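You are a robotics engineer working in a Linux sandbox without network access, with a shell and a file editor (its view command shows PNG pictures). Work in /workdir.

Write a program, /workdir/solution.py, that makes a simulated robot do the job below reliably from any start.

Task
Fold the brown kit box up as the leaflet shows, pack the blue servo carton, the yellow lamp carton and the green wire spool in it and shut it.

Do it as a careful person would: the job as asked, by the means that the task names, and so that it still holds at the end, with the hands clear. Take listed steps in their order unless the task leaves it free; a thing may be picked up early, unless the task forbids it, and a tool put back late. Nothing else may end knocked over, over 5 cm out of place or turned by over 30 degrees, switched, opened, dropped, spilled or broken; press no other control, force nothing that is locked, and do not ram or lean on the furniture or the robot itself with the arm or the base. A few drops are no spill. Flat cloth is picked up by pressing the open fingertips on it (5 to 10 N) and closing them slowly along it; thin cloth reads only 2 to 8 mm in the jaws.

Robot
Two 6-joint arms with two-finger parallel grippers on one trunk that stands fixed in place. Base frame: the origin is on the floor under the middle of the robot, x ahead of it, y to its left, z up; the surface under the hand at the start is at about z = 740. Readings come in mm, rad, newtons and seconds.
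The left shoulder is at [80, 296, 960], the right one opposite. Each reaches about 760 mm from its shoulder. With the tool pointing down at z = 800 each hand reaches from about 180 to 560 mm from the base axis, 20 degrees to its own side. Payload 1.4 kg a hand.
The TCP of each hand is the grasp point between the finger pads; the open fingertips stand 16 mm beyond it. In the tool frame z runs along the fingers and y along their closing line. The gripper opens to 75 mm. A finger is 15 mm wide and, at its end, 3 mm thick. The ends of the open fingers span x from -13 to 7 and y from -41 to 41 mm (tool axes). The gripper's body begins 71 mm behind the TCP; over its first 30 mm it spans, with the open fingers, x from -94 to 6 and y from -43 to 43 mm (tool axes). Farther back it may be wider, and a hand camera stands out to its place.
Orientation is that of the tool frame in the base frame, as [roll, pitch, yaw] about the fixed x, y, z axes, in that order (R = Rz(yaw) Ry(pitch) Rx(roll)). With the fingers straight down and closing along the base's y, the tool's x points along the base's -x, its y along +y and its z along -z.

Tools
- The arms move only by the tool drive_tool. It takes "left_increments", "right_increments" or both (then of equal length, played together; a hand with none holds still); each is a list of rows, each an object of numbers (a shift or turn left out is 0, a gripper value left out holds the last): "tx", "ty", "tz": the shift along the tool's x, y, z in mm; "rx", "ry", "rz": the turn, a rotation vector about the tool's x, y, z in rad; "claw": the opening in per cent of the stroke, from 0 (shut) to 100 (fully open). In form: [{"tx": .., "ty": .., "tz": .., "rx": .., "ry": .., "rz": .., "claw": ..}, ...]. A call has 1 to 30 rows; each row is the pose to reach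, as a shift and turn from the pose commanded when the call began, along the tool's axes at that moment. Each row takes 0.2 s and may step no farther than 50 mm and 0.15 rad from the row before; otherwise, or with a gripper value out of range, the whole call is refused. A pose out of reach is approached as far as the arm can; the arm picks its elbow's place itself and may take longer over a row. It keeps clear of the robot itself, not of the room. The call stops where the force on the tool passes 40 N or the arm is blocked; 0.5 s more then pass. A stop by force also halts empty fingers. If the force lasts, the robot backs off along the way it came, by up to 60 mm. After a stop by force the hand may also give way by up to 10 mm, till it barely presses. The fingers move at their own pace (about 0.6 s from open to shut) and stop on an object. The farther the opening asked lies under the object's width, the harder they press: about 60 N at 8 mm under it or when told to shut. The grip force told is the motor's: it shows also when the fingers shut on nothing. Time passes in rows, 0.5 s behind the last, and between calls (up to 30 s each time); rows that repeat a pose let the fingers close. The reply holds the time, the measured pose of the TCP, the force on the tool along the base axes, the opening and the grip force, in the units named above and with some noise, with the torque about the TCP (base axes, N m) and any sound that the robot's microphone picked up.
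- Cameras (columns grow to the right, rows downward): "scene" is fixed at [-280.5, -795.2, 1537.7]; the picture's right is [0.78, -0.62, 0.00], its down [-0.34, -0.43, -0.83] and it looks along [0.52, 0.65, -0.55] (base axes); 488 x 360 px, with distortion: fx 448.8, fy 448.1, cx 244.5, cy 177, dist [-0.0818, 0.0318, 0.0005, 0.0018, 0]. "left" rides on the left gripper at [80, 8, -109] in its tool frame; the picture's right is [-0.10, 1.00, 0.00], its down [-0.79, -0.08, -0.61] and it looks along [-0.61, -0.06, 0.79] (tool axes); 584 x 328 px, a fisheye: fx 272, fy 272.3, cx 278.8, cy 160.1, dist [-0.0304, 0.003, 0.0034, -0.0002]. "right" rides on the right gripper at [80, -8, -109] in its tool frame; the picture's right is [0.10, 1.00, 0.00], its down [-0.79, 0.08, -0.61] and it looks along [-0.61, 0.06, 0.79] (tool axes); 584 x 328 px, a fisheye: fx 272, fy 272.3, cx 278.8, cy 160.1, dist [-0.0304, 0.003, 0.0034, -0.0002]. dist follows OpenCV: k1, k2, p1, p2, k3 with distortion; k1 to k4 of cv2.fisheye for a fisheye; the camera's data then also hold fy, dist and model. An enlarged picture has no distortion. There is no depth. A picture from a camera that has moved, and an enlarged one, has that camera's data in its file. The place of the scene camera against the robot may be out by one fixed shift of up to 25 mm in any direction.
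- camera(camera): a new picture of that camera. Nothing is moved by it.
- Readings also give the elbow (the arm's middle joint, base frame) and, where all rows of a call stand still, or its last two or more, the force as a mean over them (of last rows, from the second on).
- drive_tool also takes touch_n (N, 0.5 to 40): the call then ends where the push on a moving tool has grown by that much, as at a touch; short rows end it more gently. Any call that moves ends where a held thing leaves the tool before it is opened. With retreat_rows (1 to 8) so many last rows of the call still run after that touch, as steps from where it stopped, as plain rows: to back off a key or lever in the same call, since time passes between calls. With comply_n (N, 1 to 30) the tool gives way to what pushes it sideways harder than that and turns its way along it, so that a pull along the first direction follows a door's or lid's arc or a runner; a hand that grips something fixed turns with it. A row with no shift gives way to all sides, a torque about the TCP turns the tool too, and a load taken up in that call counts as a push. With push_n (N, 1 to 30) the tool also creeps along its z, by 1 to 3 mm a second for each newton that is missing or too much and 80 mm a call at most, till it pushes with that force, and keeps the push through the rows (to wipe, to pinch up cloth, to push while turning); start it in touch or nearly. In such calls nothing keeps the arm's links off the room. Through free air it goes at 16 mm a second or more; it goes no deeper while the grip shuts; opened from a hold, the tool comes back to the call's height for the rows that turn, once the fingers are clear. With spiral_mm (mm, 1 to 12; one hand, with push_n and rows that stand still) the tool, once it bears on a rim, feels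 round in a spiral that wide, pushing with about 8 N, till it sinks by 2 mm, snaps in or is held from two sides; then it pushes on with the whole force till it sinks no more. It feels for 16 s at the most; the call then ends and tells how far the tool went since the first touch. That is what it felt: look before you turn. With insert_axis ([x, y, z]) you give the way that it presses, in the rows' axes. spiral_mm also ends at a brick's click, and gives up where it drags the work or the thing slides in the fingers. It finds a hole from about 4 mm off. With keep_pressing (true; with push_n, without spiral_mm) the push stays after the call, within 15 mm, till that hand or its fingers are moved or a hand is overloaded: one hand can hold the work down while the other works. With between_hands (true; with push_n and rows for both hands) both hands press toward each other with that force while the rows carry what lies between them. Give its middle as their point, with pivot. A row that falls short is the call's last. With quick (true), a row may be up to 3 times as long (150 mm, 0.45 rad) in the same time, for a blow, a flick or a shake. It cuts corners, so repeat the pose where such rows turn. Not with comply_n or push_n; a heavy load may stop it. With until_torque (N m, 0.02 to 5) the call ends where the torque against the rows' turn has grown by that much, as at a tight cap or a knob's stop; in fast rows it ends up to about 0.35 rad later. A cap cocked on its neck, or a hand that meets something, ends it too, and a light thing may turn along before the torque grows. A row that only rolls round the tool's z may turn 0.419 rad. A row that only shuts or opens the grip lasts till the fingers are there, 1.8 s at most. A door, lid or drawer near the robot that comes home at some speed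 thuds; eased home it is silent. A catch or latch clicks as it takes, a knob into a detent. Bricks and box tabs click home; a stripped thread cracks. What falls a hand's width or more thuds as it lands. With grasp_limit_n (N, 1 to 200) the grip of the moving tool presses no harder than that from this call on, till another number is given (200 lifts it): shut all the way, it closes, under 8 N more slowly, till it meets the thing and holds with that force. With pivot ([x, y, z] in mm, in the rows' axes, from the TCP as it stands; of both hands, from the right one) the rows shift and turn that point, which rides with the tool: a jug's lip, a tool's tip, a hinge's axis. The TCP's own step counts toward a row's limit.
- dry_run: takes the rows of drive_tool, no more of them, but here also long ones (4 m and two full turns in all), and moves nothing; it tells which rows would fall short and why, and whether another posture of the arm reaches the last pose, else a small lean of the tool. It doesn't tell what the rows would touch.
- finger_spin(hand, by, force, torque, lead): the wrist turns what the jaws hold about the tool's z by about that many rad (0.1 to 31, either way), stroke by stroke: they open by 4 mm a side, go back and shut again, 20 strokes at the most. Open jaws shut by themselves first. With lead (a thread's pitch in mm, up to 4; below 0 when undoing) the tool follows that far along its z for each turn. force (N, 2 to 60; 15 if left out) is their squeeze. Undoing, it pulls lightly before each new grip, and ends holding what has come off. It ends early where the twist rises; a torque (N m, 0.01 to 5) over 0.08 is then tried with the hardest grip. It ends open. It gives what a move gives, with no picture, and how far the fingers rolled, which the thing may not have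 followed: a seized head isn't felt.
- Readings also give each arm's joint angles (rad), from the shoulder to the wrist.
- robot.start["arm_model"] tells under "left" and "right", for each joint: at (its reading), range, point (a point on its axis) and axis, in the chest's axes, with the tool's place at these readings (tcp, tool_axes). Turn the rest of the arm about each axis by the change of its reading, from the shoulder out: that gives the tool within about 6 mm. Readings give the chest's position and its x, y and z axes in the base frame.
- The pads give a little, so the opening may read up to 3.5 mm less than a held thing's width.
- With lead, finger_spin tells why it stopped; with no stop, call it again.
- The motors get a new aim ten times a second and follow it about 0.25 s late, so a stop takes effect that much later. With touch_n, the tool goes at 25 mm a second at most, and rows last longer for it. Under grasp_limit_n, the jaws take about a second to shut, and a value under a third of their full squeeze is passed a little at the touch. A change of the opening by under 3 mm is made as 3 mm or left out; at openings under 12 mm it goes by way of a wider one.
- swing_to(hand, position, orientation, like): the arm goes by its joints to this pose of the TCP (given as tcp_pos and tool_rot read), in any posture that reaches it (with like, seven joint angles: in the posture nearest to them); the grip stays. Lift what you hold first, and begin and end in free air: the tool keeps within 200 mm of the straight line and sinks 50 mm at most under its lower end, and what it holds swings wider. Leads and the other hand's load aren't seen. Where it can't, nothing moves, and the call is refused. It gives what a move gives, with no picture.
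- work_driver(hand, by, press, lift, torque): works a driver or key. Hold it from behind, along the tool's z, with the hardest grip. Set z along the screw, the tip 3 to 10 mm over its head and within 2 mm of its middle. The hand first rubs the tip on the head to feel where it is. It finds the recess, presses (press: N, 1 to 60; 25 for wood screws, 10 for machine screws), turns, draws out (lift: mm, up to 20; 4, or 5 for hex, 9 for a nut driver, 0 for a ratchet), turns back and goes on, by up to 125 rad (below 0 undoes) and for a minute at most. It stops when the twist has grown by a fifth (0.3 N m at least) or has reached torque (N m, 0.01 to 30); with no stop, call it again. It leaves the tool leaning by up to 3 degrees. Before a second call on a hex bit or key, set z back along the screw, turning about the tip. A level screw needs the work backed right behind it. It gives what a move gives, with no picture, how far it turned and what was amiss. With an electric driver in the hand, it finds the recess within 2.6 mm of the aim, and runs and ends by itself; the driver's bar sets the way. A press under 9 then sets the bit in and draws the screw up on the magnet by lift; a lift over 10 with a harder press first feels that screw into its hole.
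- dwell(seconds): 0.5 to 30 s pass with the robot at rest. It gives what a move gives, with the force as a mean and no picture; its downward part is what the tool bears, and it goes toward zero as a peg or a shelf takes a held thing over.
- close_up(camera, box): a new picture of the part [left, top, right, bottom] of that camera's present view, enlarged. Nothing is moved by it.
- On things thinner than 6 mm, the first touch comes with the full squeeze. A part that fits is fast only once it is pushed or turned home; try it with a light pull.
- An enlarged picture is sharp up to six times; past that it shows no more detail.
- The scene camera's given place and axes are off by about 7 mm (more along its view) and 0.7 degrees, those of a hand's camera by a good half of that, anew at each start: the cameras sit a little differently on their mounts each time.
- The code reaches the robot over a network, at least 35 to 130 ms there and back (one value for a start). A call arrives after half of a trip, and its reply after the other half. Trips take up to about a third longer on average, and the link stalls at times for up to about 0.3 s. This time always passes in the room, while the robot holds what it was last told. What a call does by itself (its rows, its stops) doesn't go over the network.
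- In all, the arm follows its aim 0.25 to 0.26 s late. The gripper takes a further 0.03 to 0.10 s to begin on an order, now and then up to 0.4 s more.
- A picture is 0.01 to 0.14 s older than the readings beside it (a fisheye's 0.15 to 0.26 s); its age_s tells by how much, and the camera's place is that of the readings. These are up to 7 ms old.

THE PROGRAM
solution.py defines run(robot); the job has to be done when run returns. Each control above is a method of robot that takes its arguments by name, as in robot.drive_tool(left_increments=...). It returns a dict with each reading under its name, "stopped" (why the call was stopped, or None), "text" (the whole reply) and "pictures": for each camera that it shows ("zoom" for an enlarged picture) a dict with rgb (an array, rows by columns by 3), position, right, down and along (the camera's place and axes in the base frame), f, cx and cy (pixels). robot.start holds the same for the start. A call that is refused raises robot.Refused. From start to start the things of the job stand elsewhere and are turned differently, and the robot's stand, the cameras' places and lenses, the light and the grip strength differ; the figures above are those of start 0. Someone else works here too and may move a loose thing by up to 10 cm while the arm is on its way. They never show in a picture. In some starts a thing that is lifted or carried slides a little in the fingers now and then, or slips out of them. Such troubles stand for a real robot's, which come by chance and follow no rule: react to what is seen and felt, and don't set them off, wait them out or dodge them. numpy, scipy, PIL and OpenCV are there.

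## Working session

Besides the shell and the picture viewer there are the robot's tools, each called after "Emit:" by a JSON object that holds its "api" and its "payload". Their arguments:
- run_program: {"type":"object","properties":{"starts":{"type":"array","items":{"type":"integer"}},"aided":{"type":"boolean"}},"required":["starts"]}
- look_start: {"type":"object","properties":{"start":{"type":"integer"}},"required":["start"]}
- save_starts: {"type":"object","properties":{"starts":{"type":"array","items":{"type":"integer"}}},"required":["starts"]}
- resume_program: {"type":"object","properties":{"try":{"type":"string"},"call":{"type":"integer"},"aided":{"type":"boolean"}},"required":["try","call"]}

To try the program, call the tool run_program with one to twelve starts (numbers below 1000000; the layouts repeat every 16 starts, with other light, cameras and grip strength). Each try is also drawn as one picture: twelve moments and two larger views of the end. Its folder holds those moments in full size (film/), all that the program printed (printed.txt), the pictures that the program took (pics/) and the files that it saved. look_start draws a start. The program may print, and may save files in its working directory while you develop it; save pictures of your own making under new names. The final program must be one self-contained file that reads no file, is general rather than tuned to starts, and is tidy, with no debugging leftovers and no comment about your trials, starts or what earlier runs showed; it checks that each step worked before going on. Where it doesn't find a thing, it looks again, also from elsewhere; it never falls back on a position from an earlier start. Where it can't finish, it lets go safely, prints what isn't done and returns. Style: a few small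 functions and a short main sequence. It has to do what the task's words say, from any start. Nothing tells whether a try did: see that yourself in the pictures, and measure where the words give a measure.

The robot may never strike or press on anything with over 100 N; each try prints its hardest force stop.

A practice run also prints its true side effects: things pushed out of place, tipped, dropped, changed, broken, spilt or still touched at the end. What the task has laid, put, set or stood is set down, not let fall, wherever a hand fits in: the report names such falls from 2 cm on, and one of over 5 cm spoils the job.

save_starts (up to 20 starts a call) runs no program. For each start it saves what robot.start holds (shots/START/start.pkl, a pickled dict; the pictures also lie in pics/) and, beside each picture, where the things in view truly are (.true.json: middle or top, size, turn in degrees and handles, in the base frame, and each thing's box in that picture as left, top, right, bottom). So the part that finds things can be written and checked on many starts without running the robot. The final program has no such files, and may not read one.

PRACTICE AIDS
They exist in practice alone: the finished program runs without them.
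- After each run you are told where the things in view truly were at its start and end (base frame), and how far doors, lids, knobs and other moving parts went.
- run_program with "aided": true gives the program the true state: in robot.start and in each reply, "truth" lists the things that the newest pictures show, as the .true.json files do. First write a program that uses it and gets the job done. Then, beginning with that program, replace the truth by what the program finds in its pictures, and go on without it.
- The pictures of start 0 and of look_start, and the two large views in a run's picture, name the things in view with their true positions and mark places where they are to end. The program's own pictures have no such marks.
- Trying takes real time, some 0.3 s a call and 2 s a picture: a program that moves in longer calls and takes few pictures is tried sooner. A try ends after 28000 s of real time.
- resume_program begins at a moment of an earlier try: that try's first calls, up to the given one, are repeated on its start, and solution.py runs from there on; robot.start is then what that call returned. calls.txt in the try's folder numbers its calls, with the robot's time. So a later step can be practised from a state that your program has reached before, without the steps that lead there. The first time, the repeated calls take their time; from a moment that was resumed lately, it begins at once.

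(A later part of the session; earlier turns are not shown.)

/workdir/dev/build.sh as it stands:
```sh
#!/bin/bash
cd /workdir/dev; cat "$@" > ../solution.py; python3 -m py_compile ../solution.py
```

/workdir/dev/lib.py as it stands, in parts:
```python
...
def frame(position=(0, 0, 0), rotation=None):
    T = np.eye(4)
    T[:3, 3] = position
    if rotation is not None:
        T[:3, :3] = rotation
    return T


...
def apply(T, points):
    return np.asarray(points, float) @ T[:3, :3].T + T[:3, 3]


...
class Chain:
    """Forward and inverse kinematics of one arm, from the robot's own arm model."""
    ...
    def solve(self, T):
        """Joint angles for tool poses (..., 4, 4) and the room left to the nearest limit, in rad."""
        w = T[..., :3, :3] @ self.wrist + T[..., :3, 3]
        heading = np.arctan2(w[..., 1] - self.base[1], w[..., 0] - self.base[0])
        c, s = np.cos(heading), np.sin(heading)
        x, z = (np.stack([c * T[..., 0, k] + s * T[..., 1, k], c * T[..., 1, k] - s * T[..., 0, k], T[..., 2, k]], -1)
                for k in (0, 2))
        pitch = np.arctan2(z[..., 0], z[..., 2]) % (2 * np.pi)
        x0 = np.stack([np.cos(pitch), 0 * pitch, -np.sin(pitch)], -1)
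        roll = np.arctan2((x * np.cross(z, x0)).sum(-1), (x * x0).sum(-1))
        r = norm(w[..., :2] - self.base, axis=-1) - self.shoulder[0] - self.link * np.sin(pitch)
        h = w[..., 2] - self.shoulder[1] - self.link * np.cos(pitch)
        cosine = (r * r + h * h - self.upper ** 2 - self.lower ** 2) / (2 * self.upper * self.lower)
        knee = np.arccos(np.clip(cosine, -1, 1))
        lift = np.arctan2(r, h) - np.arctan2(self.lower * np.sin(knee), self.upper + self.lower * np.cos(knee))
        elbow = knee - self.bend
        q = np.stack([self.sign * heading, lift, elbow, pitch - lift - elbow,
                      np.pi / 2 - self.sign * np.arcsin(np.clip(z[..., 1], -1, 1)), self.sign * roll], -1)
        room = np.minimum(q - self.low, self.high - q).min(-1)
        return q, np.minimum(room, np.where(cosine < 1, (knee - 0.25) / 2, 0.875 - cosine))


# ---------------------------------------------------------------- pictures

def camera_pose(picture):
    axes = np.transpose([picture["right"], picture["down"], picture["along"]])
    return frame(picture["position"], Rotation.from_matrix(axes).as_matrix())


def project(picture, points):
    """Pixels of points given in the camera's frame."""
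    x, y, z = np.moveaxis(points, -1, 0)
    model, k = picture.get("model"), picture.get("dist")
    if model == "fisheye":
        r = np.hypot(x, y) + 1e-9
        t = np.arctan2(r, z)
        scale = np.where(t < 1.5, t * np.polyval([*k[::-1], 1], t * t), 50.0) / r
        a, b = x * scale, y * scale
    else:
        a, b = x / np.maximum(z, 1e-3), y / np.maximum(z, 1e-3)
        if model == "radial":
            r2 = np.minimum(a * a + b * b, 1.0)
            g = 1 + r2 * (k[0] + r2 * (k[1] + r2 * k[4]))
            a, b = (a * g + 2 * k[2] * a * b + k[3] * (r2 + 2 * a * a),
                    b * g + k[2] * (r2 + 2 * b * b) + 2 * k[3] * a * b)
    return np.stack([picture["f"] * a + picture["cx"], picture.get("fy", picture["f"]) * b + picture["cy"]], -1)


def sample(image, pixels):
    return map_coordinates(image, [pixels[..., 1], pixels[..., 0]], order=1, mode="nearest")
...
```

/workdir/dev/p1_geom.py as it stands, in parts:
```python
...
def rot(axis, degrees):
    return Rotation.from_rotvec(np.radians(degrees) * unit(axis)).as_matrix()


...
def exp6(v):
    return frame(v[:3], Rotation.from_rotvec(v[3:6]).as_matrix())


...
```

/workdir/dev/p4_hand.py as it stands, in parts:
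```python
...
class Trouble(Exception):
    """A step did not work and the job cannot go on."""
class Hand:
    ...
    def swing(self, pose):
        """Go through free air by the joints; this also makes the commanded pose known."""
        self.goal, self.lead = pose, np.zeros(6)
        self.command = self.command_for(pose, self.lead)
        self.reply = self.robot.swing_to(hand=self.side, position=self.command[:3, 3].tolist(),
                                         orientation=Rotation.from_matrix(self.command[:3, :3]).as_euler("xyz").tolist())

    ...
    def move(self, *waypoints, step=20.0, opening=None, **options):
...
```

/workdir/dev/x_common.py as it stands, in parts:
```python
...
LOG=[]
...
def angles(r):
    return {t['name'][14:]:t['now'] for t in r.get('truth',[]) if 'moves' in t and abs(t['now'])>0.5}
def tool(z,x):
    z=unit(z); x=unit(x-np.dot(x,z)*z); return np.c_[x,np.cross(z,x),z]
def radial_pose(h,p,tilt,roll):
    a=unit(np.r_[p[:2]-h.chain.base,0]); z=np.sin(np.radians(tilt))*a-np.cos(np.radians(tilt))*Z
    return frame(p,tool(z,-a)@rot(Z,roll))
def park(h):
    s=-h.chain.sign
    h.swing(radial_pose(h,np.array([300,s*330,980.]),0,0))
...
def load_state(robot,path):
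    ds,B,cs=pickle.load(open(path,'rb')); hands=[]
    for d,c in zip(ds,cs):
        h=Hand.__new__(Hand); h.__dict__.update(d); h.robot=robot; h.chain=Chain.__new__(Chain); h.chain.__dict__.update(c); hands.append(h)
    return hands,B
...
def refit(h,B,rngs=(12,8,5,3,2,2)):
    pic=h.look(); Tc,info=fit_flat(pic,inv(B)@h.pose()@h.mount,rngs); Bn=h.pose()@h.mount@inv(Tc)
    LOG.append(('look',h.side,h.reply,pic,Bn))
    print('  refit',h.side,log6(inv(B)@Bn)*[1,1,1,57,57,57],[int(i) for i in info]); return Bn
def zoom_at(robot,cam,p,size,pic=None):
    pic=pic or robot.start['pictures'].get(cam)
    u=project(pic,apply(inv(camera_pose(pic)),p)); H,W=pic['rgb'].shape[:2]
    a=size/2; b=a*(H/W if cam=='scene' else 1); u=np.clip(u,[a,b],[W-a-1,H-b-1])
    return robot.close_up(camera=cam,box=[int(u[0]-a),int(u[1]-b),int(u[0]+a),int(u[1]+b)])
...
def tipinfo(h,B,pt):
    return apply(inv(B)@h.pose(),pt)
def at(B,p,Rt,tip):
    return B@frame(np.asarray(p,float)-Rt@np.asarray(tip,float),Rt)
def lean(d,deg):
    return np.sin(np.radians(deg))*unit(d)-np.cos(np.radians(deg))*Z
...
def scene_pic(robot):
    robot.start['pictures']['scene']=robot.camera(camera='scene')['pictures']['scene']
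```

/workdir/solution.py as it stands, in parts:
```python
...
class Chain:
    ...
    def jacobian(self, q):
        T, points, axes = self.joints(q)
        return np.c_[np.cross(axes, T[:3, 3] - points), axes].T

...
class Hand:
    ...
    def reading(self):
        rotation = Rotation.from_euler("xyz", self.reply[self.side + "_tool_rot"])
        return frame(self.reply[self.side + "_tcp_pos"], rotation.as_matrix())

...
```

View /workdir/v/a.png

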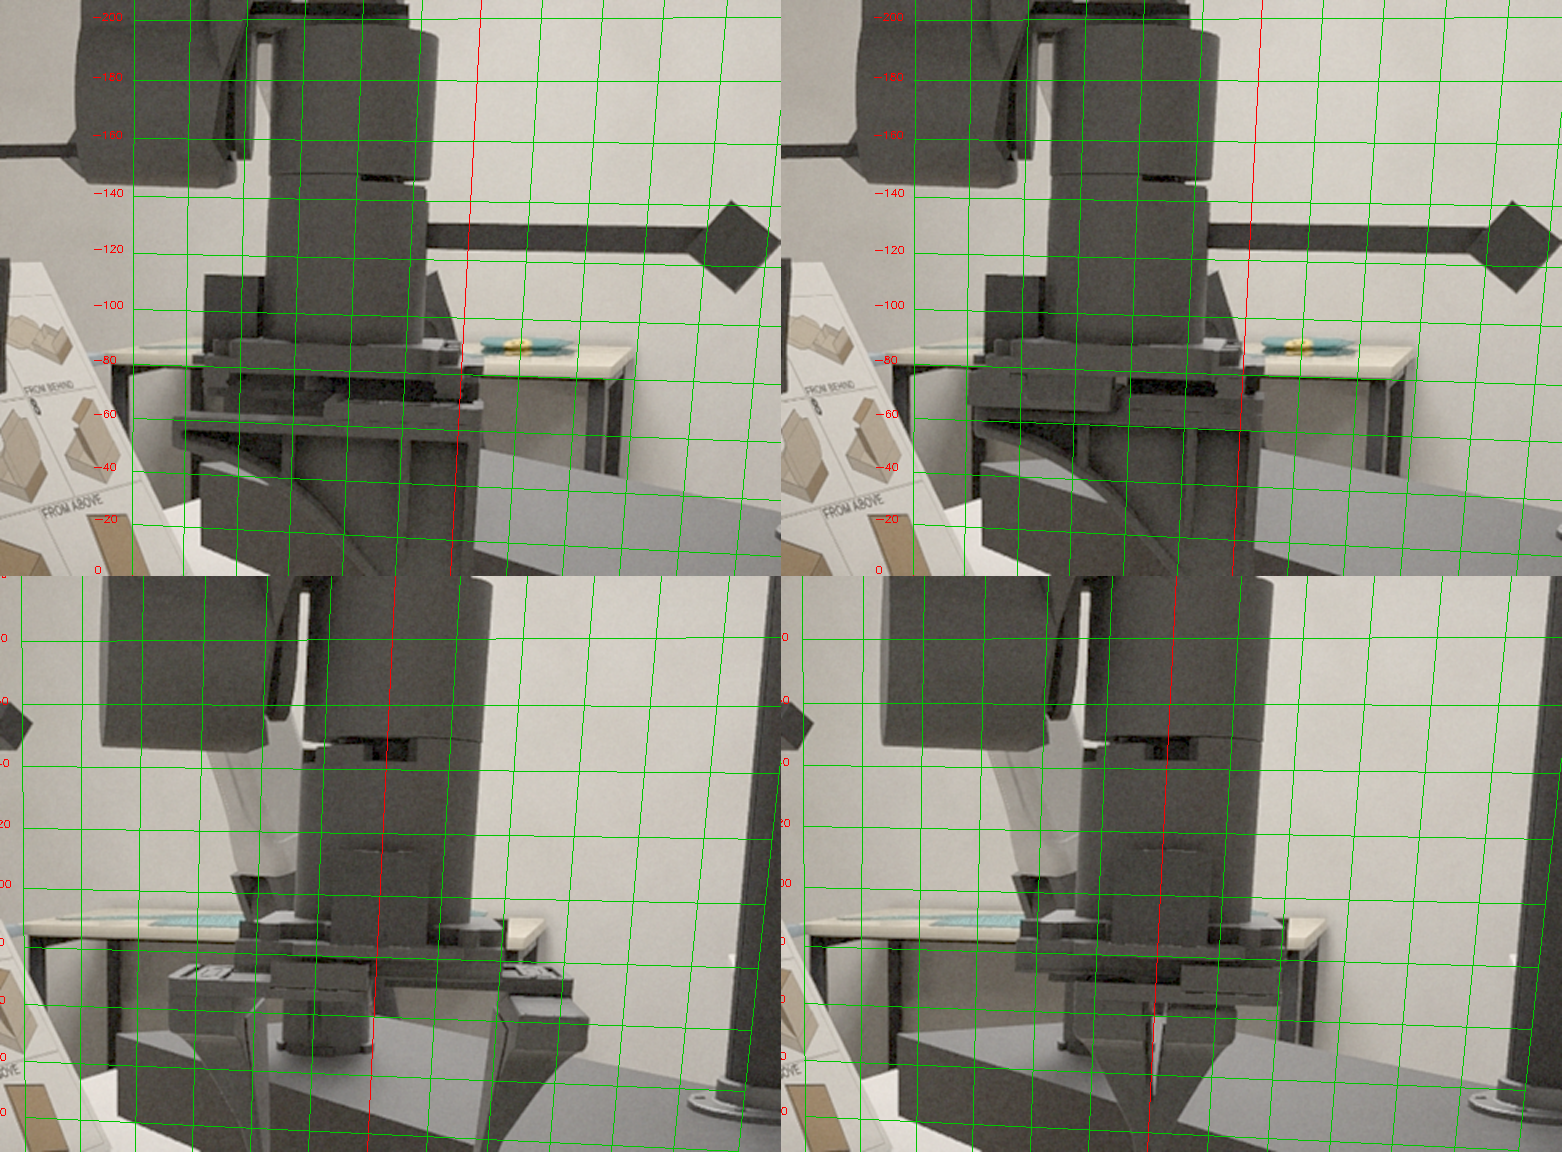

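```bash
cd /workdir/dev; python3 - <<'EOF'
s=open('p1_geom.py').read()
s=s.replace('''        return q, np.minimum(room, np.where(cosine < 1, (knee - 0.25) / 2, 0.875 - cosine))
''','''        return q, np.minimum(room, np.where(cosine < 1, (knee - 0.25) / 2, 0.875 - cosine))

    def balls(self, T, opening):
        """Balls (x, y, z, radius) that cover the hand, the wrist and the forearm at tool poses (..., 4, 4)."""
        half = opening / 2
        finger = np.array([(-1, half + 1.5, 11, 6), (-6, half + 3, -3, 11), (-8, half + 6, -25, 15), (-28, half + 7, -33, 13),
                           *[(x, half + 14, -57, 17) for x in (-9, -33, -57, -80)]])
        body = [*[(x, y, -78, 20) for x in (-12, -44, -76) for y in (-26, 26)], (-80, 0, -102, 18),
                *[(-44, 0, z, 32) for z in (-105, -140, -175)],
                *[(x, 0, -124, 13) for x in (5, 30, 55)], (90, -8 * self.sign, -122, 22)]
        hand = np.vstack([finger, finger * (1, -1, 1, 1), body])
        centres = hand[:, :3] @ np.swapaxes(T[..., :3, :3], -1, -2) + T[..., None, :3, 3]
        q = self.solve(T)[0]
        heading, lift, pitch = self.sign * q[..., :1], q[..., 1:2], q[..., 1:4].sum(-1, keepdims=True)
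        out = np.cos(heading) * X + np.sin(heading) * Y
        link, across = np.sin(pitch) * out + np.cos(pitch) * Z, np.sin(pitch) * Z - np.cos(pitch) * out
        wrist = T[..., :3, :3] @ self.wrist + T[..., :3, 3]
        knuckle = wrist - self.link * link
        elbow = (np.r_[self.base, self.shoulder[1]] + (self.shoulder[0] + self.upper * np.sin(lift)) * out
                 + self.upper * np.cos(lift) * Z)
        arm = [wrist + 66 * across, knuckle + 25 * link + 40 * across, *[knuckle + k * (elbow - knuckle) for k in np.arange(0, 1.1, 0.2)]]
        centres = np.concatenate([centres, np.stack(arm, -2)], -2)
        radii = np.r_[hand[:, 3], 40, 35, [45] * 6]
        return np.concatenate([centres, np.broadcast_to(radii[:, None], centres.shape[:-1] + (1,))], -1)


def gap(a, b):
    """Least distance between two sets of balls."""
    return (norm(a[..., :, None, :3] - b[..., None, :, :3], axis=-1) - a[..., :, None, 3] - b[..., None, :, 3]).min((-1, -2))
''')
open('p1_geom.py','w').write(s)
EOF
cat p1_geom.py p2_cam.py p3_tmp.py > lib.py; cat > an10.py <<'EOF'
from lib import *
import pickle,json
out=[]
for k in (13,6,0,9):
    s=pickle.load(open(f'../shots/{k}/start.pkl','rb')); pic=s['pictures']['scene']; C=inv(camera_pose(pic)); S=2
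    im=cv2.resize(np.clip(255*(pic['rgb']/255.)**.55,0,255).astype('u1'),None,fx=S,fy=S,interpolation=cv2.INTER_CUBIC)
    P=lambda p: tuple(np.round((project(pic,apply(C,p))+.5)*S).astype(int))
    for side in('left','right'):
        c=Chain(s,side); T=frame(s[side+'_tcp_pos'],Rotation.from_euler('xyz',s[side+'_tool_rot']).as_matrix())
        if k==13: print(side,c.sign)
        for b in c.balls(T,75):
            cv2.circle(im,P(b[:3]),int(S*pic['f']*b[3]/apply(C,b[:3])[2]),(0,255,0),1)
    lo,hi=(-80,-400,830),(140,400,890)
    import itertools
    V=np.array(list(itertools.product(*zip(lo,hi))),float)
    for a in V:
        for b in V:
            if (a!=b).sum()==1:
                pts=[P(a+t*(b-a)) for t in np.linspace(0,1,10) if apply(C,a+t*(b-a))[2]>50]
                cv2.polylines(im,[np.array(pts,'i4')],False,(255,0,0),1)
    out.append(im)
cv2.imwrite('../v/a.png',np.vstack([np.hstack(out[:2]),np.hstack(out[2:4])])[...,::-1])
EOF
python3 an10.py
```

```text
left -1.0
right 1.0
```

View /workdir/v/a.png

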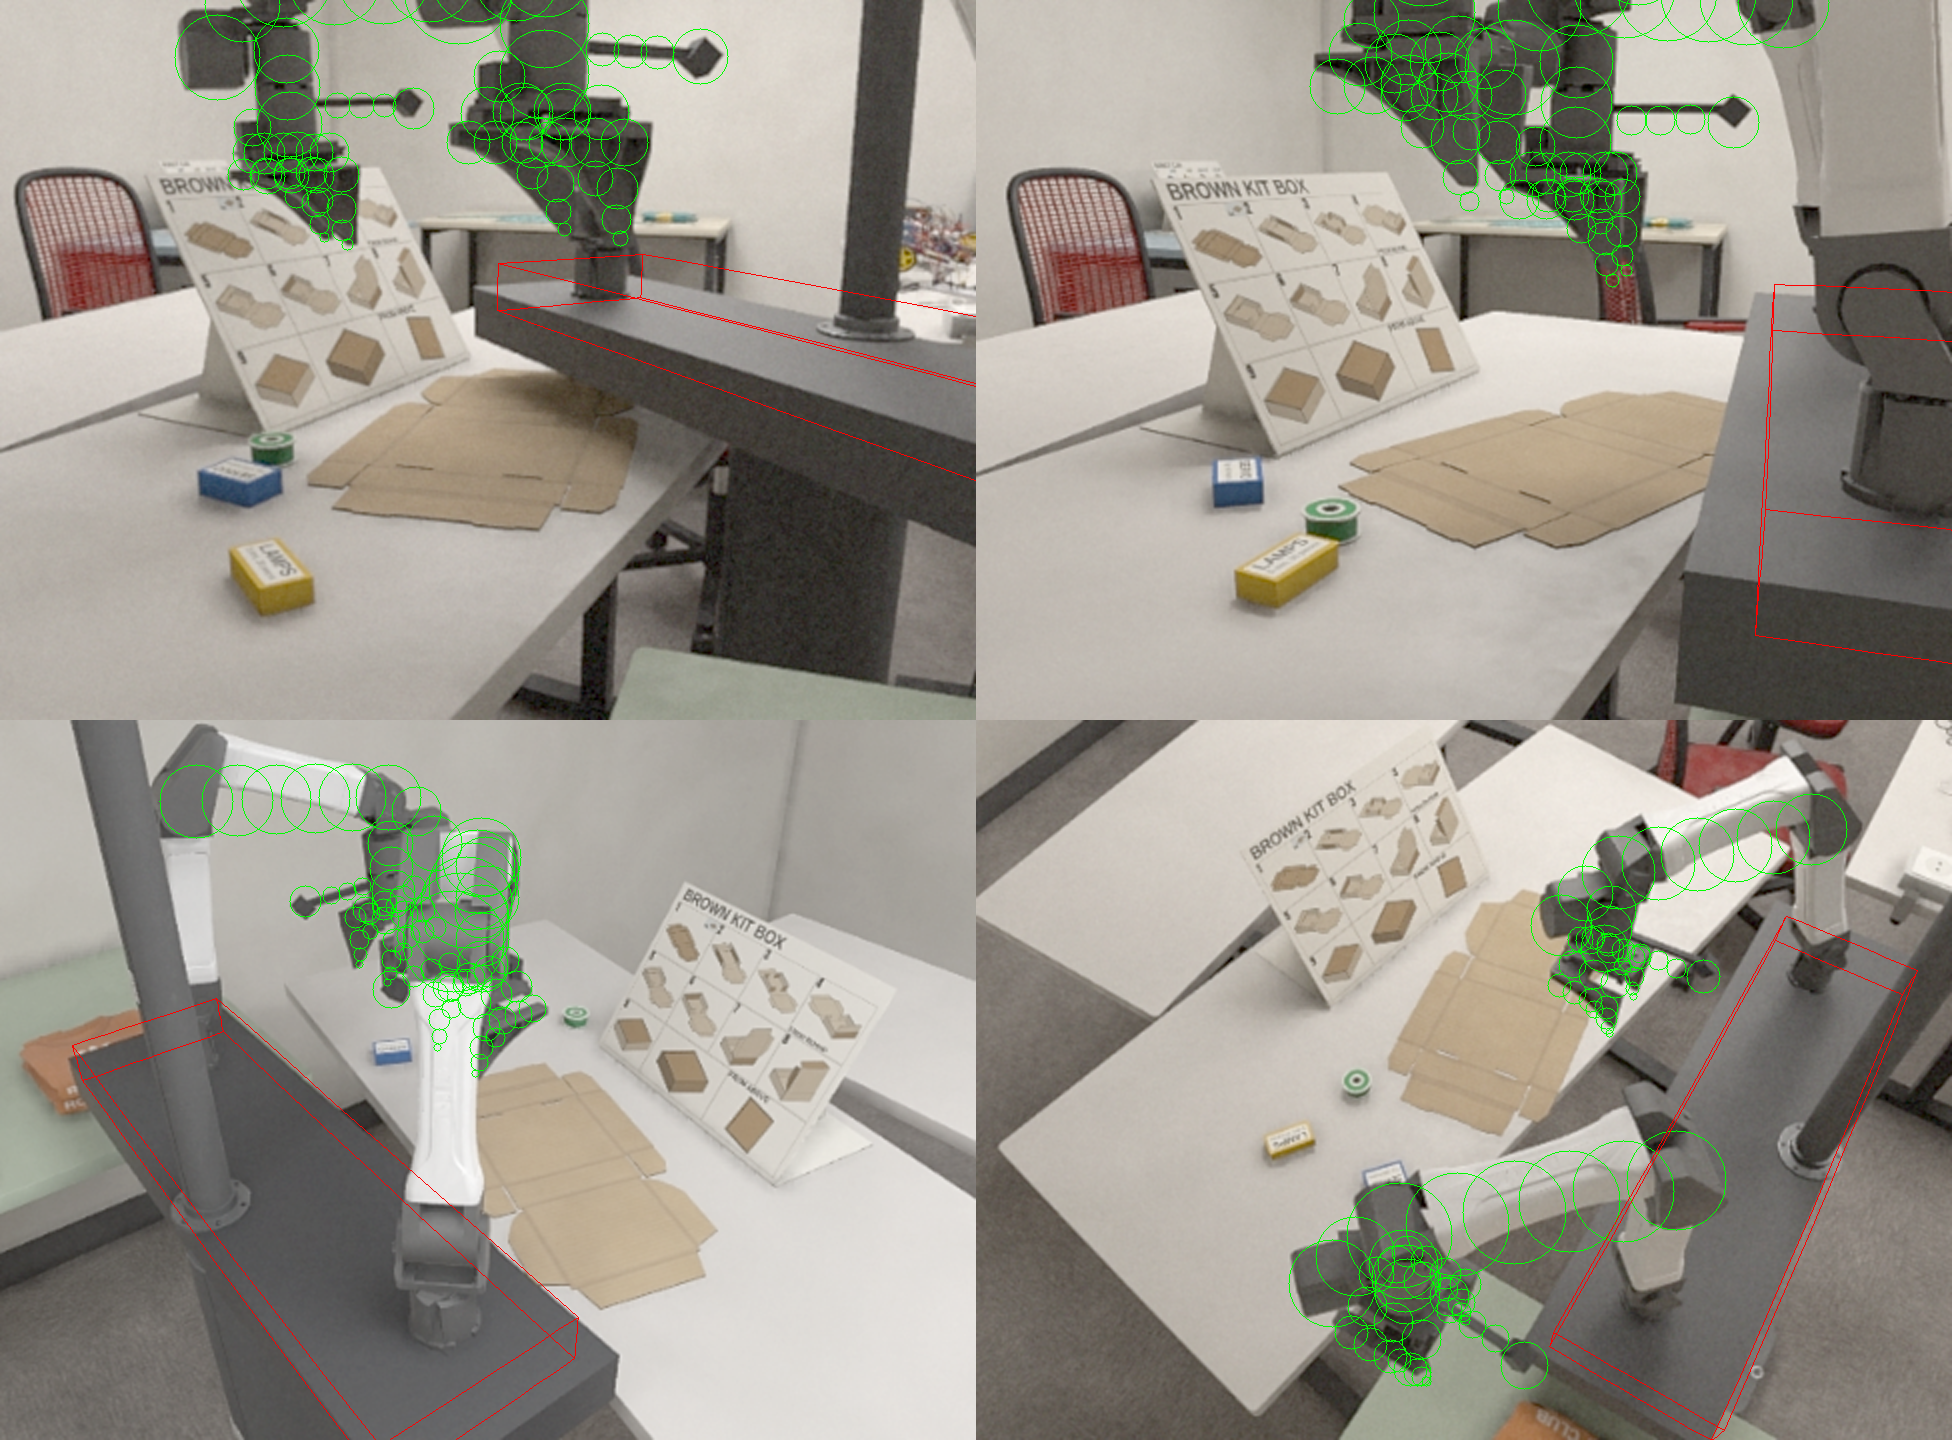

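```bash
cd /workdir/dev; cat > x2.py <<'EOF'
def check(h,T,op,o,oop):
    g=gap(h.chain.balls(T,op),o.chain.balls(o.goal,oop)); room=h.chain.solve(T)[1]
    if g<5 or room<0.02: raise Trouble(f'gap {g} room {room}')
    return T
def main(robot):
    (L,R),B=load_state(robot,'/workdir/runs/010_start2/state.pkl'); scene_pic(robot)
    park(R)
    Rl=tool(lean([0.3,1,0],42),-Y)
    T=at(B,[0,-45,40],Rl,[6,0,16]); L.swing(T); L.move(T,opening=0); BL=refit(L,B)
    L.move(at(BL,[0,-45,5],Rl,[6,0,16])); L.move(at(BL,[0,-45,-40],Rl,[6,0,16])); print(L.reply['left_force'])
    Y0=65
    for beta,push,dz in ((55,20,-12),(12,15,-3),(12,25,-3),(30,15,-3)):
        Rt=rot(Y,beta)@tool(lean(-Y,12),Y); sg=np.sign(Rt[:,1]@X); tip=[5,sg*37.5,16]
        mv=lambda *ps,**k: R.move(*[check(R,at(BR,p,Rt,tip),75,L,0) for p in ps],**k)
        BR=B; mv([170,Y0,60]); BR=refit(R,B)
        def show(tag): print(tag,tipinfo(R,BR,tip),R.reply['right_force'],R.reply['stopped'],angles(R.reply))
        mv([147,Y0,15],[147,Y0,dz],step=6); show('down')
        mv([139.5-push,Y0,dz],step=3); show('push')
        zoom_at(robot,'scene',apply(B,[130,Y0,10]),80)
        r=48-push
        for th in ((3,6,9,12),(15,18,21,24),(28,32,36,40),(45,50,55,60)):
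            mv(*[[91.5+r*np.cos(np.radians(t)),Y0,44*np.sin(np.radians(t))] for t in th]); show(th)
            if th[0]<20: zoom_at(robot,'scene',apply(B,[130,Y0,10]),80)
        mv([160,Y0,50]); show('away')
        print(angles(robot.dwell(seconds=5)))
        if angles(R.reply): break
EOF
./build.sh p1_geom.py p2_cam.py p3_tmp.py p4_hand.py x_common.py x2.py
cat > /tmp/t.py <<'EOF'
import sys; sys.path.insert(0,'/workdir')
from solution import *
(L,R),B=load_state(None,'/workdir/runs/010_start2/state.pkl')
Rl=tool(lean([0.3,1,0],42),-Y); TL=at(B,[0,-45,3],Rl,[6,0,16]); print(L.chain.solve(TL), L.chain.balls(TL,0)[:,2].min())
for beta in (55,12,30):
  for p in ([170,65,60],[120,65,0],[100,65,40]):
    Rt=rot(Y,beta)@tool(lean(-Y,12),Y); sg=np.sign(Rt[:,1]@X); tip=[5,sg*37.5,16]
    T=at(B,p,Rt,tip); b=R.chain.balls(T,75); print(beta,R.chain.solve(T),gap(b,L.chain.balls(TL,0)),(b[:,0]-b[:,3])[b[:,2]-b[:,3]<885].min(),(b[:,2]-b[:,3])[[4,5,6,7,12,13,14,15,16,17,18,19]].min())
EOF
python3 /tmp/t.py
```

```text
(array([ 0.68,  0.87,  1.61,  0.15,  1.02, -0.37]), np.float64(0.5605807597415795)) 750.683359177675
55 (array([ 0.6 , -0.82,  3.32, -0.33,  1.63, -1.39]), np.float64(-0.26241060199915145)) 145.30444322195274 140.6902012875214 814.1575131326854
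55 (array([ 0.48,  0.97,  3.14, -1.94,  1.53, -1.45]), np.float64(-0.40290209174876845)) 113.01909509768919 77.62642332470207 754.1575131326854
55 (array([ 0.45,  0.3 ,  3.11, -1.24,  1.51, -1.47]), np.float64(-0.05824900849642667)) 91.62921682613351 183.0469954770015 794.1575131326854
12 (array([ 0.4 , -0.08,  2.58,  0.41,  1.39, -1.44]), np.float64(0.4787011470722753)) 82.84423543586423 193.06769271057755 852.7808020339708
12 (array([ 0.38,  0.31,  2.47,  0.14,  1.38, -1.47]), np.float64(0.5877271554344969)) 36.11141076700943 241.19227616445738 792.7808020339708
12 (array([ 0.37,  0.23,  2.34,  0.35,  1.38, -1.48]), np.float64(0.5836975505631106)) 19.504206952955876 260.4421095460093 832.7808020339708
30 (array([ 0.45, -0.4 ,  2.89,  0.1 ,  1.45, -1.42]), np.float64(0.16664310398013527)) 120.4464728651092 169.5360053094677 840.3591442585562
30 (array([ 0.41,  0.19,  2.81, -0.4 ,  1.43, -1.45]), np.float64(0.24375119829417669)) 64.82837397703534 217.6605887633476 780.3591442585562
30 (array([ 0.4 ,  0.03,  2.69, -0.12,  1.42, -1.47]), np.float64(0.36764058337279426)) 52.10399000175089 236.9104221448995 820.3591442585562
```

```bash
cd /workdir/dev; sed -i 's/((55,20,-12),(12,15,-3),(12,25,-3),(30,15,-3))/((30,15,-5),(12,15,-3),(12,25,-3))/' x2.py; ./build.sh p1_geom.py p2_cam.py p3_tmp.py p4_hand.py x_common.py x2.py
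```

```text
(no output)
```

Emit:
{"api": "resume_program", "payload": {"try": "010_start2", "call": 43, "aided": true}}

```text
start 2: the program ran to its end; ended at 116 s after 50 calls; force stops 3, the hardest at 43 N; side effects: none; picture: runs/014_start2/film.png
truly, at the start (base frame, mm): brown kit box middle [414.0, -106.0, 741.0], turned -162.0 degrees; blue servo carton middle [397.0, 198.0, 751.0], turned -97.0 degrees; brown kit box inside top [414.0, -108.0, 743.0], turned -162.0 degrees; yellow lamp carton middle [583.0, 174.0, 750.0], turned 151.0 degrees; green wire spool middle [484.0, 276.0, 751.0], turned 77.0 degrees; brown kit box right front ear middle [271.0, -38.0, 741.0], turned to -0.0 degrees (shut 90.0, open 0.0); brown kit box right side middle [303.0, -141.0, 741.0], turned to 0.0 degrees (shut 90.0, open 0.0); brown kit box front wall middle [382.0, -5.0, 741.0], turned to -0.0 degrees (shut 90.0, open 0.0); brown kit box wall top middle [374.0, 21.0, 741.0], turned to -0.0 degrees (shut 90.0, open 0.0); brown kit box inner wall middle [366.0, 47.0, 741.0], turned to 0.0 degrees (shut 90.0, open 0.0); brown kit box right back ear middle [335.0, -241.0, 741.0], turned to 0.0 degrees (shut 90.0, open 0.0); brown kit box back wall middle [446.0, -207.0, 741.0], turned to -0.0 degrees (shut 90.0, open 0.0); brown kit box left front ear middle [492.0, 31.0, 741.0], turned to -0.0 degrees (shut 90.0, open 0.0); brown kit box left side middle [524.0, -71.0, 741.0], turned to 0.0 degrees (shut 90.0, open 0.0); brown kit box right lid wing middle [376.0, -338.0, 741.0], turned to 0.0 degrees (shut 90.0, open 0.0); brown kit box left back ear middle [556.0, -172.0, 741.0], turned to 0.0 degrees (shut 90.0, open 0.0)
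truly, at the end (base frame, mm): brown kit box middle [441.0, -118.0, 742.0], turned -169.0 degrees; brown kit box inside top [442.0, -120.0, 743.0], turned -169.0 degrees; yellow lamp carton middle [583.0, 174.0, 750.0], turned 151.0 degrees; green wire spool middle [484.0, 276.0, 751.0], turned 77.0 degrees; brown kit box front wall middle [421.0, -14.0, 742.0], turned to 0.0 degrees (shut 90.0, open 0.0); brown kit box right back ear middle [348.0, -244.0, 742.0], turned to 0.0 degrees (shut 90.0, open 0.0); brown kit box wall top middle [416.0, 13.0, 742.0], turned to -0.0 degrees (shut 90.0, open 0.0); brown kit box right side middle [328.0, -141.0, 742.0], turned to -0.0 degrees (shut 90.0, open 0.0); brown kit box inner wall middle [410.0, 39.0, 742.0], turned to -0.0 degrees (shut 90.0, open 0.0); brown kit box left side middle [555.0, -96.0, 742.0], turned to 0.1 degrees (shut 90.0, open 0.0); brown kit box right front ear middle [307.0, -35.0, 742.0], turned to 0.0 degrees (shut 90.0, open 0.0); brown kit box left front ear middle [534.0, 10.0, 742.0], turned to 0.0 degrees (shut 90.0, open 0.0); brown kit box back wall middle [462.0, -222.0, 742.0], turned to -0.0 degrees (shut 90.0, open 0.0); brown kit box right lid wing middle [378.0, -344.0, 742.0], turned to 0.0 degrees (shut 90.0, open 0.0); brown kit box left back ear middle [575.0, -199.0, 742.0], turned to 0.0 degrees (shut 90.0, open 0.0); brown kit box lid middle [481.0, -321.0, 742.0], turned to 0.0 degrees (shut 90.0, open 0.0)
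truly, parts that move: brown kit box right front ear turns from 90 (shut) to 0 (open) degrees: -0 at the start, -0 to -0 on the way, 0 at the end; brown kit box right side turns from 90 (shut) to 0 (open) degrees: 0 at the start, 0 to 0.2 on the way, -0 at the end; brown kit box front wall turns from 90 (shut) to 0 (open) degrees: -0 at the start, -0 to 0.1 on the way, 0 at the end; brown kit box wall top turns from 90 (shut) to 0 (open) degrees: -0 at the start, -0 to -0 on the way, -0 at the end; brown kit box inner wall turns from 90 (shut) to 0 (open) degrees: 0 at the start, 0 to 0 on the way, -0 at the end; brown kit box right back ear turns from 90 (shut) to 0 (open) degrees: 0 at the start, 0 to 0 on the way, 0 at the end; brown kit box back wall turns from 90 (shut) to 0 (open) degrees: -0 at the start, -0 to 0.1 on the way, -0 at the end; brown kit box left front ear turns from 90 (shut) to 0 (open) degrees: -0 at the start, -0 to -0 on the way, 0 at the end
  refit left [-0.61 -0.27 -0.79  0.04  0.18  0.08] [359, 331]
[-1.3, 1.0, 9.3]
  refit right [-2.75 13.6  -0.08  0.15  0.2  -2.28] [179, 162]
down [147.94  64.79   4.22] [0.0, 0.5, 1.7] stopped in row 13 (right hand): the force on the tool passed its limit at 43 N (the readings are from after the stop); the commanded pose is now the measured one {}
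push [148.34  65.11   4.27] [-2.1, 0.8, 4.9] stopped in row 7 (right hand): the force on the tool passed its limit at 42 N (the readings are from after the stop); the commanded pose is now the measured one {}
(3, 6, 9, 12) [148.37  65.27   3.92] [-2.5, 0.1, 5.9] stopped in row 4 (right hand): the force on the tool passed its limit at 42 N (the readings are from after the stop); the commanded pose is now the measured one {}
(15, 18, 21, 24) [121.31  65.42  16.49] [-1.6, 0.4, -0.8] None {}
(28, 32, 36, 40) [115.19  64.98  27.62] [1.1, -0.2, -1.9] None {}
(45, 50, 55, 60) [106.46  65.79  37.7 ] [0.1, 0.8, 0.1] None {}
away [159.62  65.05  47.88] [0.2, -2.2, 1.2] None {}
{}
  refit right [-3.34 15.36  0.26  0.11  0.25 -2.18] [187, 167]
down [147.52  66.42   1.78] [-2.4, -0.2, 10.1] None {}
push [146.34  66.69   1.5 ] [-5.1, -0.4, 14.4] None {}
(3, 6, 9, 12) [127.8  64.8   8.4] [1.7, 0.6, -1.6] None {}
(15, 18, 21, 24) [120.62  64.81  16.73] [0.2, 0.5, -2.6] None {}
(28, 32, 36, 40) [115.41  65.08  27.39] [0.6, 0.8, -1.7] None {}
(45, 50, 55, 60) [107.77  64.51  37.56] [-0.6, 0.4, -1.2] None {}
away [159.96  64.99  48.7 ] [3.4, 0.3, -0.4] None {}
{}
  refit right [-7.27 16.22  0.64  0.07  0.2  -3.04] [185, 169]
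down [147.1   65.94   1.5 ] [-2.7, 0.5, 11.9] None {}
push [145.75  66.58   0.83] [-6.3, 0.9, 13.3] None {}
(3, 6, 9, 12) [118.92  64.14   8.18] [0.5, 0.2, 0.2] None {}
(15, 18, 21, 24) [111.51  64.57  17.2 ] [-0.6, -0.4, 0.5] None {}
(28, 32, 36, 40) [108.38  64.42  27.28] [-0.1, -1.2, -0.4] None {}
(45, 50, 55, 60) [102.35  64.89  37.25] [-1.6, 0.1, -0.9] None {}
away [159.72  65.73  48.93] [2.2, -0.1, -0.3] None {}
{}
```

```bash
cd /workdir/dev; cat > x4.py <<'EOF'
def main(robot):
    (L,R),B=load_state(robot,'/workdir/runs/010_start2/state.pkl')
    rng=np.random.default_rng(0)
    for p,tilt,roll in (([0,0,0],10,40),):
        P=apply(B,p); T=radial_pose(R,P+[0,0,16],tilt,roll)
        R.move(frame([0,0,30])@T,opening=0); R.move(T)
        for k in range(16):
            d=np.r_[rng.uniform(-12,12,2),rng.uniform(-35,-15)]
            R.move(frame(d)@T@exp6(np.r_[0,0,0,rng.uniform(-.04,.04,3)]))
            R.reply=robot.dwell(seconds=.5); LOG.append((R.command,R.reply))
        R.move(frame([0,0,60])@T)
        for k in range(14):
            d=np.r_[rng.uniform(-12,12,2),rng.uniform(40,80)]
            R.move(frame(d)@T@exp6(np.r_[0,0,0,rng.uniform(-.1,.1,3)]))
            R.reply=robot.dwell(seconds=.5); LOG.append((R.command,R.reply))
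EOF
./build.sh p1_geom.py p2_cam.py p3_tmp.py p4_hand.py x_common.py x4.py
```

```text
(no output)
```

Emit:
{"api": "resume_program", "payload": {"try": "010_start2", "call": 43}}

```text
start 2: the program ran to its end; ended at 109 s after 63 calls; force stops 0; side effects: none; picture: runs/015_start2/film.png
truly, at the start (base frame, mm): brown kit box middle [414.0, -106.0, 741.0], turned -162.0 degrees; blue servo carton middle [397.0, 198.0, 751.0], turned -97.0 degrees; brown kit box inside top [414.0, -108.0, 743.0], turned -162.0 degrees; yellow lamp carton middle [583.0, 174.0, 750.0], turned 151.0 degrees; green wire spool middle [484.0, 276.0, 751.0], turned 77.0 degrees; brown kit box right front ear middle [271.0, -38.0, 741.0], turned to -0.0 degrees (shut 90.0, open 0.0); brown kit box right side middle [303.0, -141.0, 741.0], turned to 0.0 degrees (shut 90.0, open 0.0); brown kit box front wall middle [382.0, -5.0, 741.0], turned to -0.0 degrees (shut 90.0, open 0.0); brown kit box wall top middle [374.0, 21.0, 741.0], turned to -0.0 degrees (shut 90.0, open 0.0); brown kit box inner wall middle [366.0, 47.0, 741.0], turned to 0.0 degrees (shut 90.0, open 0.0); brown kit box right back ear middle [335.0, -241.0, 741.0], turned to 0.0 degrees (shut 90.0, open 0.0); brown kit box back wall middle [446.0, -207.0, 741.0], turned to -0.0 degrees (shut 90.0, open 0.0); brown kit box left front ear middle [492.0, 31.0, 741.0], turned to -0.0 degrees (shut 90.0, open 0.0); brown kit box left side middle [524.0, -71.0, 741.0], turned to 0.0 degrees (shut 90.0, open 0.0); brown kit box right lid wing middle [376.0, -338.0, 741.0], turned to 0.0 degrees (shut 90.0, open 0.0); brown kit box left back ear middle [556.0, -172.0, 741.0], turned to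 0.0 degrees (shut 90.0, open 0.0)
truly, at the end (base frame, mm): brown kit box middle [415.0, -104.0, 741.0], turned -163.0 degrees; blue servo carton middle [397.0, 198.0, 751.0], turned -97.0 degrees; brown kit box inside top [415.0, -106.0, 743.0], turned -163.0 degrees; yellow lamp carton middle [583.0, 174.0, 750.0], turned 151.0 degrees; green wire spool middle [484.0, 276.0, 751.0], turned 77.0 degrees; brown kit box front wall middle [383.0, -3.0, 742.0], turned to 0.0 degrees (shut 90.0, open 0.0); brown kit box left side middle [525.0, -70.0, 742.0], turned to 0.0 degrees (shut 90.0, open 0.0); brown kit box back wall middle [446.0, -205.0, 742.0], turned to 0.0 degrees (shut 90.0, open 0.0); brown kit box right side middle [304.0, -139.0, 742.0], turned to 0.0 degrees (shut 90.0, open 0.0); brown kit box wall top middle [375.0, 23.0, 742.0], turned to -0.0 degrees (shut 90.0, open 0.0); brown kit box left front ear middle [493.0, 33.0, 742.0], turned to -0.0 degrees (shut 90.0, open 0.0); brown kit box left back ear middle [556.0, -170.0, 742.0], turned to 0.0 degrees (shut 90.0, open 0.0); brown kit box inner wall middle [367.0, 48.0, 742.0], turned to -0.0 degrees (shut 90.0, open 0.0); brown kit box right front ear middle [272.0, -36.0, 742.0], turned to -0.0 degrees (shut 90.0, open 0.0); brown kit box right back ear middle [336.0, -239.0, 742.0], turned to 0.0 degrees (shut 90.0, open 0.0); brown kit box lid middle [476.0, -301.0, 742.0], turned to -0.0 degrees (shut 90.0, open 0.0)
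truly, parts that move: brown kit box right front ear turns from 90 (shut) to 0 (open) degrees: -0 at the start, -0 to -0 on the way, -0 at the end; brown kit box right side turns from 90 (shut) to 0 (open) degrees: 0 at the start, 0 to 0 on the way, 0 at the end; brown kit box front wall turns from 90 (shut) to 0 (open) degrees: -0 at the start, -0 to -0 on the way, 0 at the end; brown kit box wall top turns from 90 (shut) to 0 (open) degrees: -0 at the start, -0 to -0 on the way, -0 at the end; brown kit box inner wall turns from 90 (shut) to 0 (open) degrees: 0 at the start, 0 to 0 on the way, -0 at the end; brown kit box right back ear turns from 90 (shut) to 0 (open) degrees: 0 at the start, 0 to 0 on the way, 0 at the end; brown kit box back wall turns from 90 (shut) to 0 (open) degrees: -0 at the start, -0 to -0 on the way, 0 at the end; brown kit box left front ear turns from 90 (shut) to 0 (open) degrees: -0 at the start, -0 to -0 on the way, -0 at the end
```

```bash
cd /workdir; cat > /tmp/t.py <<'EOF'
import sys,glob; sys.path.insert(0,'/workdir')
from solution import *
(L,R),B=load_state(None,'/workdir/runs/010_start2/state.pkl')
LOG=pickle.load(open(sorted(glob.glob('/workdir/runs/*'))[-1]+'/log.pkl','rb'))
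D=[];TAU=[]
for c,r in LOG:
    R.reply=r; q=R.chain.solve(R.reading())[0]; qc=R.chain.solve(c)[0]; J=R.chain.jacobian(q)
    tau=-J.T@np.r_[np.array(r['right_force'])/1000,r['right_torque']]
    D.append(qc-q); TAU.append(tau); print((qc-q)*1000,tau,r['right_force'],r['right_tcp_pos'])
D=np.array(D);TAU=np.array(TAU)
for j in range(6): print(j,np.polyfit(D[:,j],TAU[:,j],1),np.std(TAU[:,j]-np.polyval(np.polyfit(D[:,j],TAU[:,j],1),D[:,j])))
EOF
python3 /tmp/t.py
```

```text
[   6.     92.62   10.   -100.04   50.15    4.09] [ 0.52  5.93  1.97 -0.87  0.56  0.02] [-3.0, -3.3, 18.2] [413.3, -103.8, 758.2]
[ 14.18  67.92   6.21 -85.77  18.14   2.41] [ 0.81  4.35  1.12 -1.04  0.05  0.08] [-2.6, -3.7, 13.7] [412.9, -99.5, 758.8]
[ -8.34  42.6   17.81 -82.11  46.56  -3.51] [-0.2   3.75  1.47 -0.46  0.56 -0.11] [-1.6, -0.3, 11.1] [415.2, -105.0, 759.6]
[  19.44   82.51   27.86 -101.84   46.15   12.98] [ 1.4   6.74  2.46 -0.79  0.27  0.07] [-2.1, -5.3, 20.4] [412.6, -101.7, 759.0]
[  1.56  37.67   2.42 -46.89  23.03   6.72] [ 0.09  2.49  0.92 -0.34  0.19  0.01] [-1.1, -0.9, 7.4] [414.1, -101.0, 760.3]
[   0.14   81.17   28.95 -121.93   26.79   -4.66] [ 0.01  6.06  2.04 -1.    0.55 -0.02] [-3.4, -1.9, 18.4] [414.3, -101.5, 758.4]
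[ 19.15  38.49  18.12 -71.21  -0.92  15.44] [ 1.15  4.01  1.55 -0.48 -0.09  0.13] [-0.5, -3.7, 11.9] [413.2, -99.0, 760.2]
[   1.93   68.77   30.19 -102.     44.39   12.51] [ 0.19  6.18  2.51 -0.58  0.49  0.01] [-2.2, -1.9, 18.0] [413.8, -101.1, 759.1]
[ 18.04  46.31  22.94 -49.96 -18.67   7.25] [ 1.1   3.24  0.79 -0.74 -0.16  0.11] [-1.7, -4.1, 10.5] [412.6, -98.9, 760.5]
[  2.06  57.34  27.83 -71.22  44.21  -5.36] [-0.11  5.18  2.12 -0.42  0.51 -0.09] [-2.3, -0.9, 15.2] [413.8, -102.6, 760.0]
[  1.28  84.25  31.04 -97.91  41.16  17.91] [-0.21  6.61  2.27 -0.84  0.73 -0.  ] [-4.2, -1.9, 20.1] [413.7, -102.2, 758.8]
[ 23.92  68.47  13.34 -78.74  -3.6   21.03] [ 1.21  4.63  0.79 -1.22 -0.01  0.2 ] [-3.9, -5.8, 15.5] [413.1, -97.5, 759.9]
[ 16.69  70.26  15.46 -91.28  -3.36  20.54] [ 1.17  5.    1.08 -1.24 -0.02  0.23] [-3.5, -5.5, 16.2] [413.8, -97.3, 759.5]
[ -6.03  55.63  10.36 -91.41  23.57  -0.99] [-0.53  3.77  0.91 -0.9   0.6  -0.03] [-3.8, -0.6, 12.0] [416.3, -101.0, 759.4]
[ 10.3   46.77  26.   -80.16   8.11  12.58] [ 0.66  4.48  2.02 -0.25  0.06  0.05] [-0.5, -2.2, 12.7] [413.4, -97.0, 760.2]
[   9.19   83.35   18.66 -145.61   10.21   19.12] [ 0.71  6.19  1.78 -1.42  0.26  0.15] [-3.3, -4.0, 18.9] [415.6, -97.5, 757.4]
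[ 0.76 -4.19 -1.37  0.4  -0.99  2.93] [ 0.36 -0.29 -0.19 -0.   -0.19  0.07] [0.4, -0.9, -0.8] [404.7, -89.0, 834.8]
[-4.04  5.3   2.62  0.84 -1.18  6.19] [ 0.13  0.18  0.01 -0.08 -0.05 -0.01] [-0.2, -0.4, 0.6] [420.6, -90.2, 808.7]
[-2.32 -5.09  0.69  0.25 -2.48 -7.71] [ 0.11  0.22  0.6   0.39 -0.02 -0.03] [1.6, 0.6, 0.0] [401.6, -96.5, 822.9]
[-5.71  6.69 -6.99  6.11 -8.36 -5.21] [-0.    0.13 -0.21 -0.26  0.01 -0.03] [-1.0, -0.4, 0.7] [419.4, -101.3, 835.1]
[ 2.83 -8.48  6.27 -4.82  5.97  3.47] [ 0.07  0.02  0.41  0.34 -0.06  0.  ] [1.4, 0.5, -0.4] [409.7, -102.2, 837.1]
[-1.15  5.91 -7.92 -1.52 -5.95  3.51] [-0.22 -0.28 -0.39 -0.2   0.06  0.02] [-0.9, 0.1, -0.4] [422.9, -109.8, 802.4]
[ 2.37  5.15 -1.51  1.84 -5.26  4.91] [ 0.21 -0.29 -0.4  -0.21 -0.17  0.07] [-0.5, -0.9, -0.4] [421.5, -100.1, 809.7]
[ 4.56  6.76 -2.22  1.47  8.32 -2.19] [ 0.21 -0.06 -0.36 -0.31 -0.07  0.03] [-0.9, -1.0, 0.3] [424.7, -104.3, 820.6]
[ 3.63 -6.88  3.2  -3.06  7.69  3.48] [ 0.05  0.11  0.37  0.24 -0.03  0.01] [1.1, 0.4, -0.1] [410.3, -90.8, 799.2]
[ -2.66 -11.58  12.3   -9.49  -4.25  -3.52] [ 0.1   0.58  0.67  0.29 -0.05 -0.06] [1.0, 0.4, 1.1] [402.8, -104.5, 801.1]
[-1.28 -7.06 -2.64  1.48 -4.7  -7.82] [-0.23 -0.22 -0.32 -0.15  0.08  0.01] [-0.8, 0.2, -0.4] [425.4, -111.4, 833.9]
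[ 2.55 -6.56 -0.74  4.05  2.29  6.22] [-0.06 -0.    0.26  0.21  0.03 -0.02] [0.8, 0.6, -0.3] [413.1, -89.7, 829.2]
[ 0.51  5.48 -5.32  6.03  3.13 -2.69] [ 0.17 -0.21 -0.46 -0.3  -0.09  0.06] [-0.9, -1.0, -0.1] [422.1, -99.5, 811.0]
[-4.    6.28 -5.09  3.93 -4.2   7.34] [-0.45 -0.01 -0.3  -0.26  0.15  0.  ] [-1.5, 0.4, 0.3] [421.8, -93.8, 823.7]
0 [57.09  0.04] 0.19131058108482918
1 [72.74  0.15] 0.6426413400890176
2 [71.66  0.14] 0.37713787284113404
3 [ 8.43 -0.03] 0.2696186746885508
4 [11.45  0.01] 0.13781737139236647
5 [ 6.55 -0.  ] 0.05249192289432401
```

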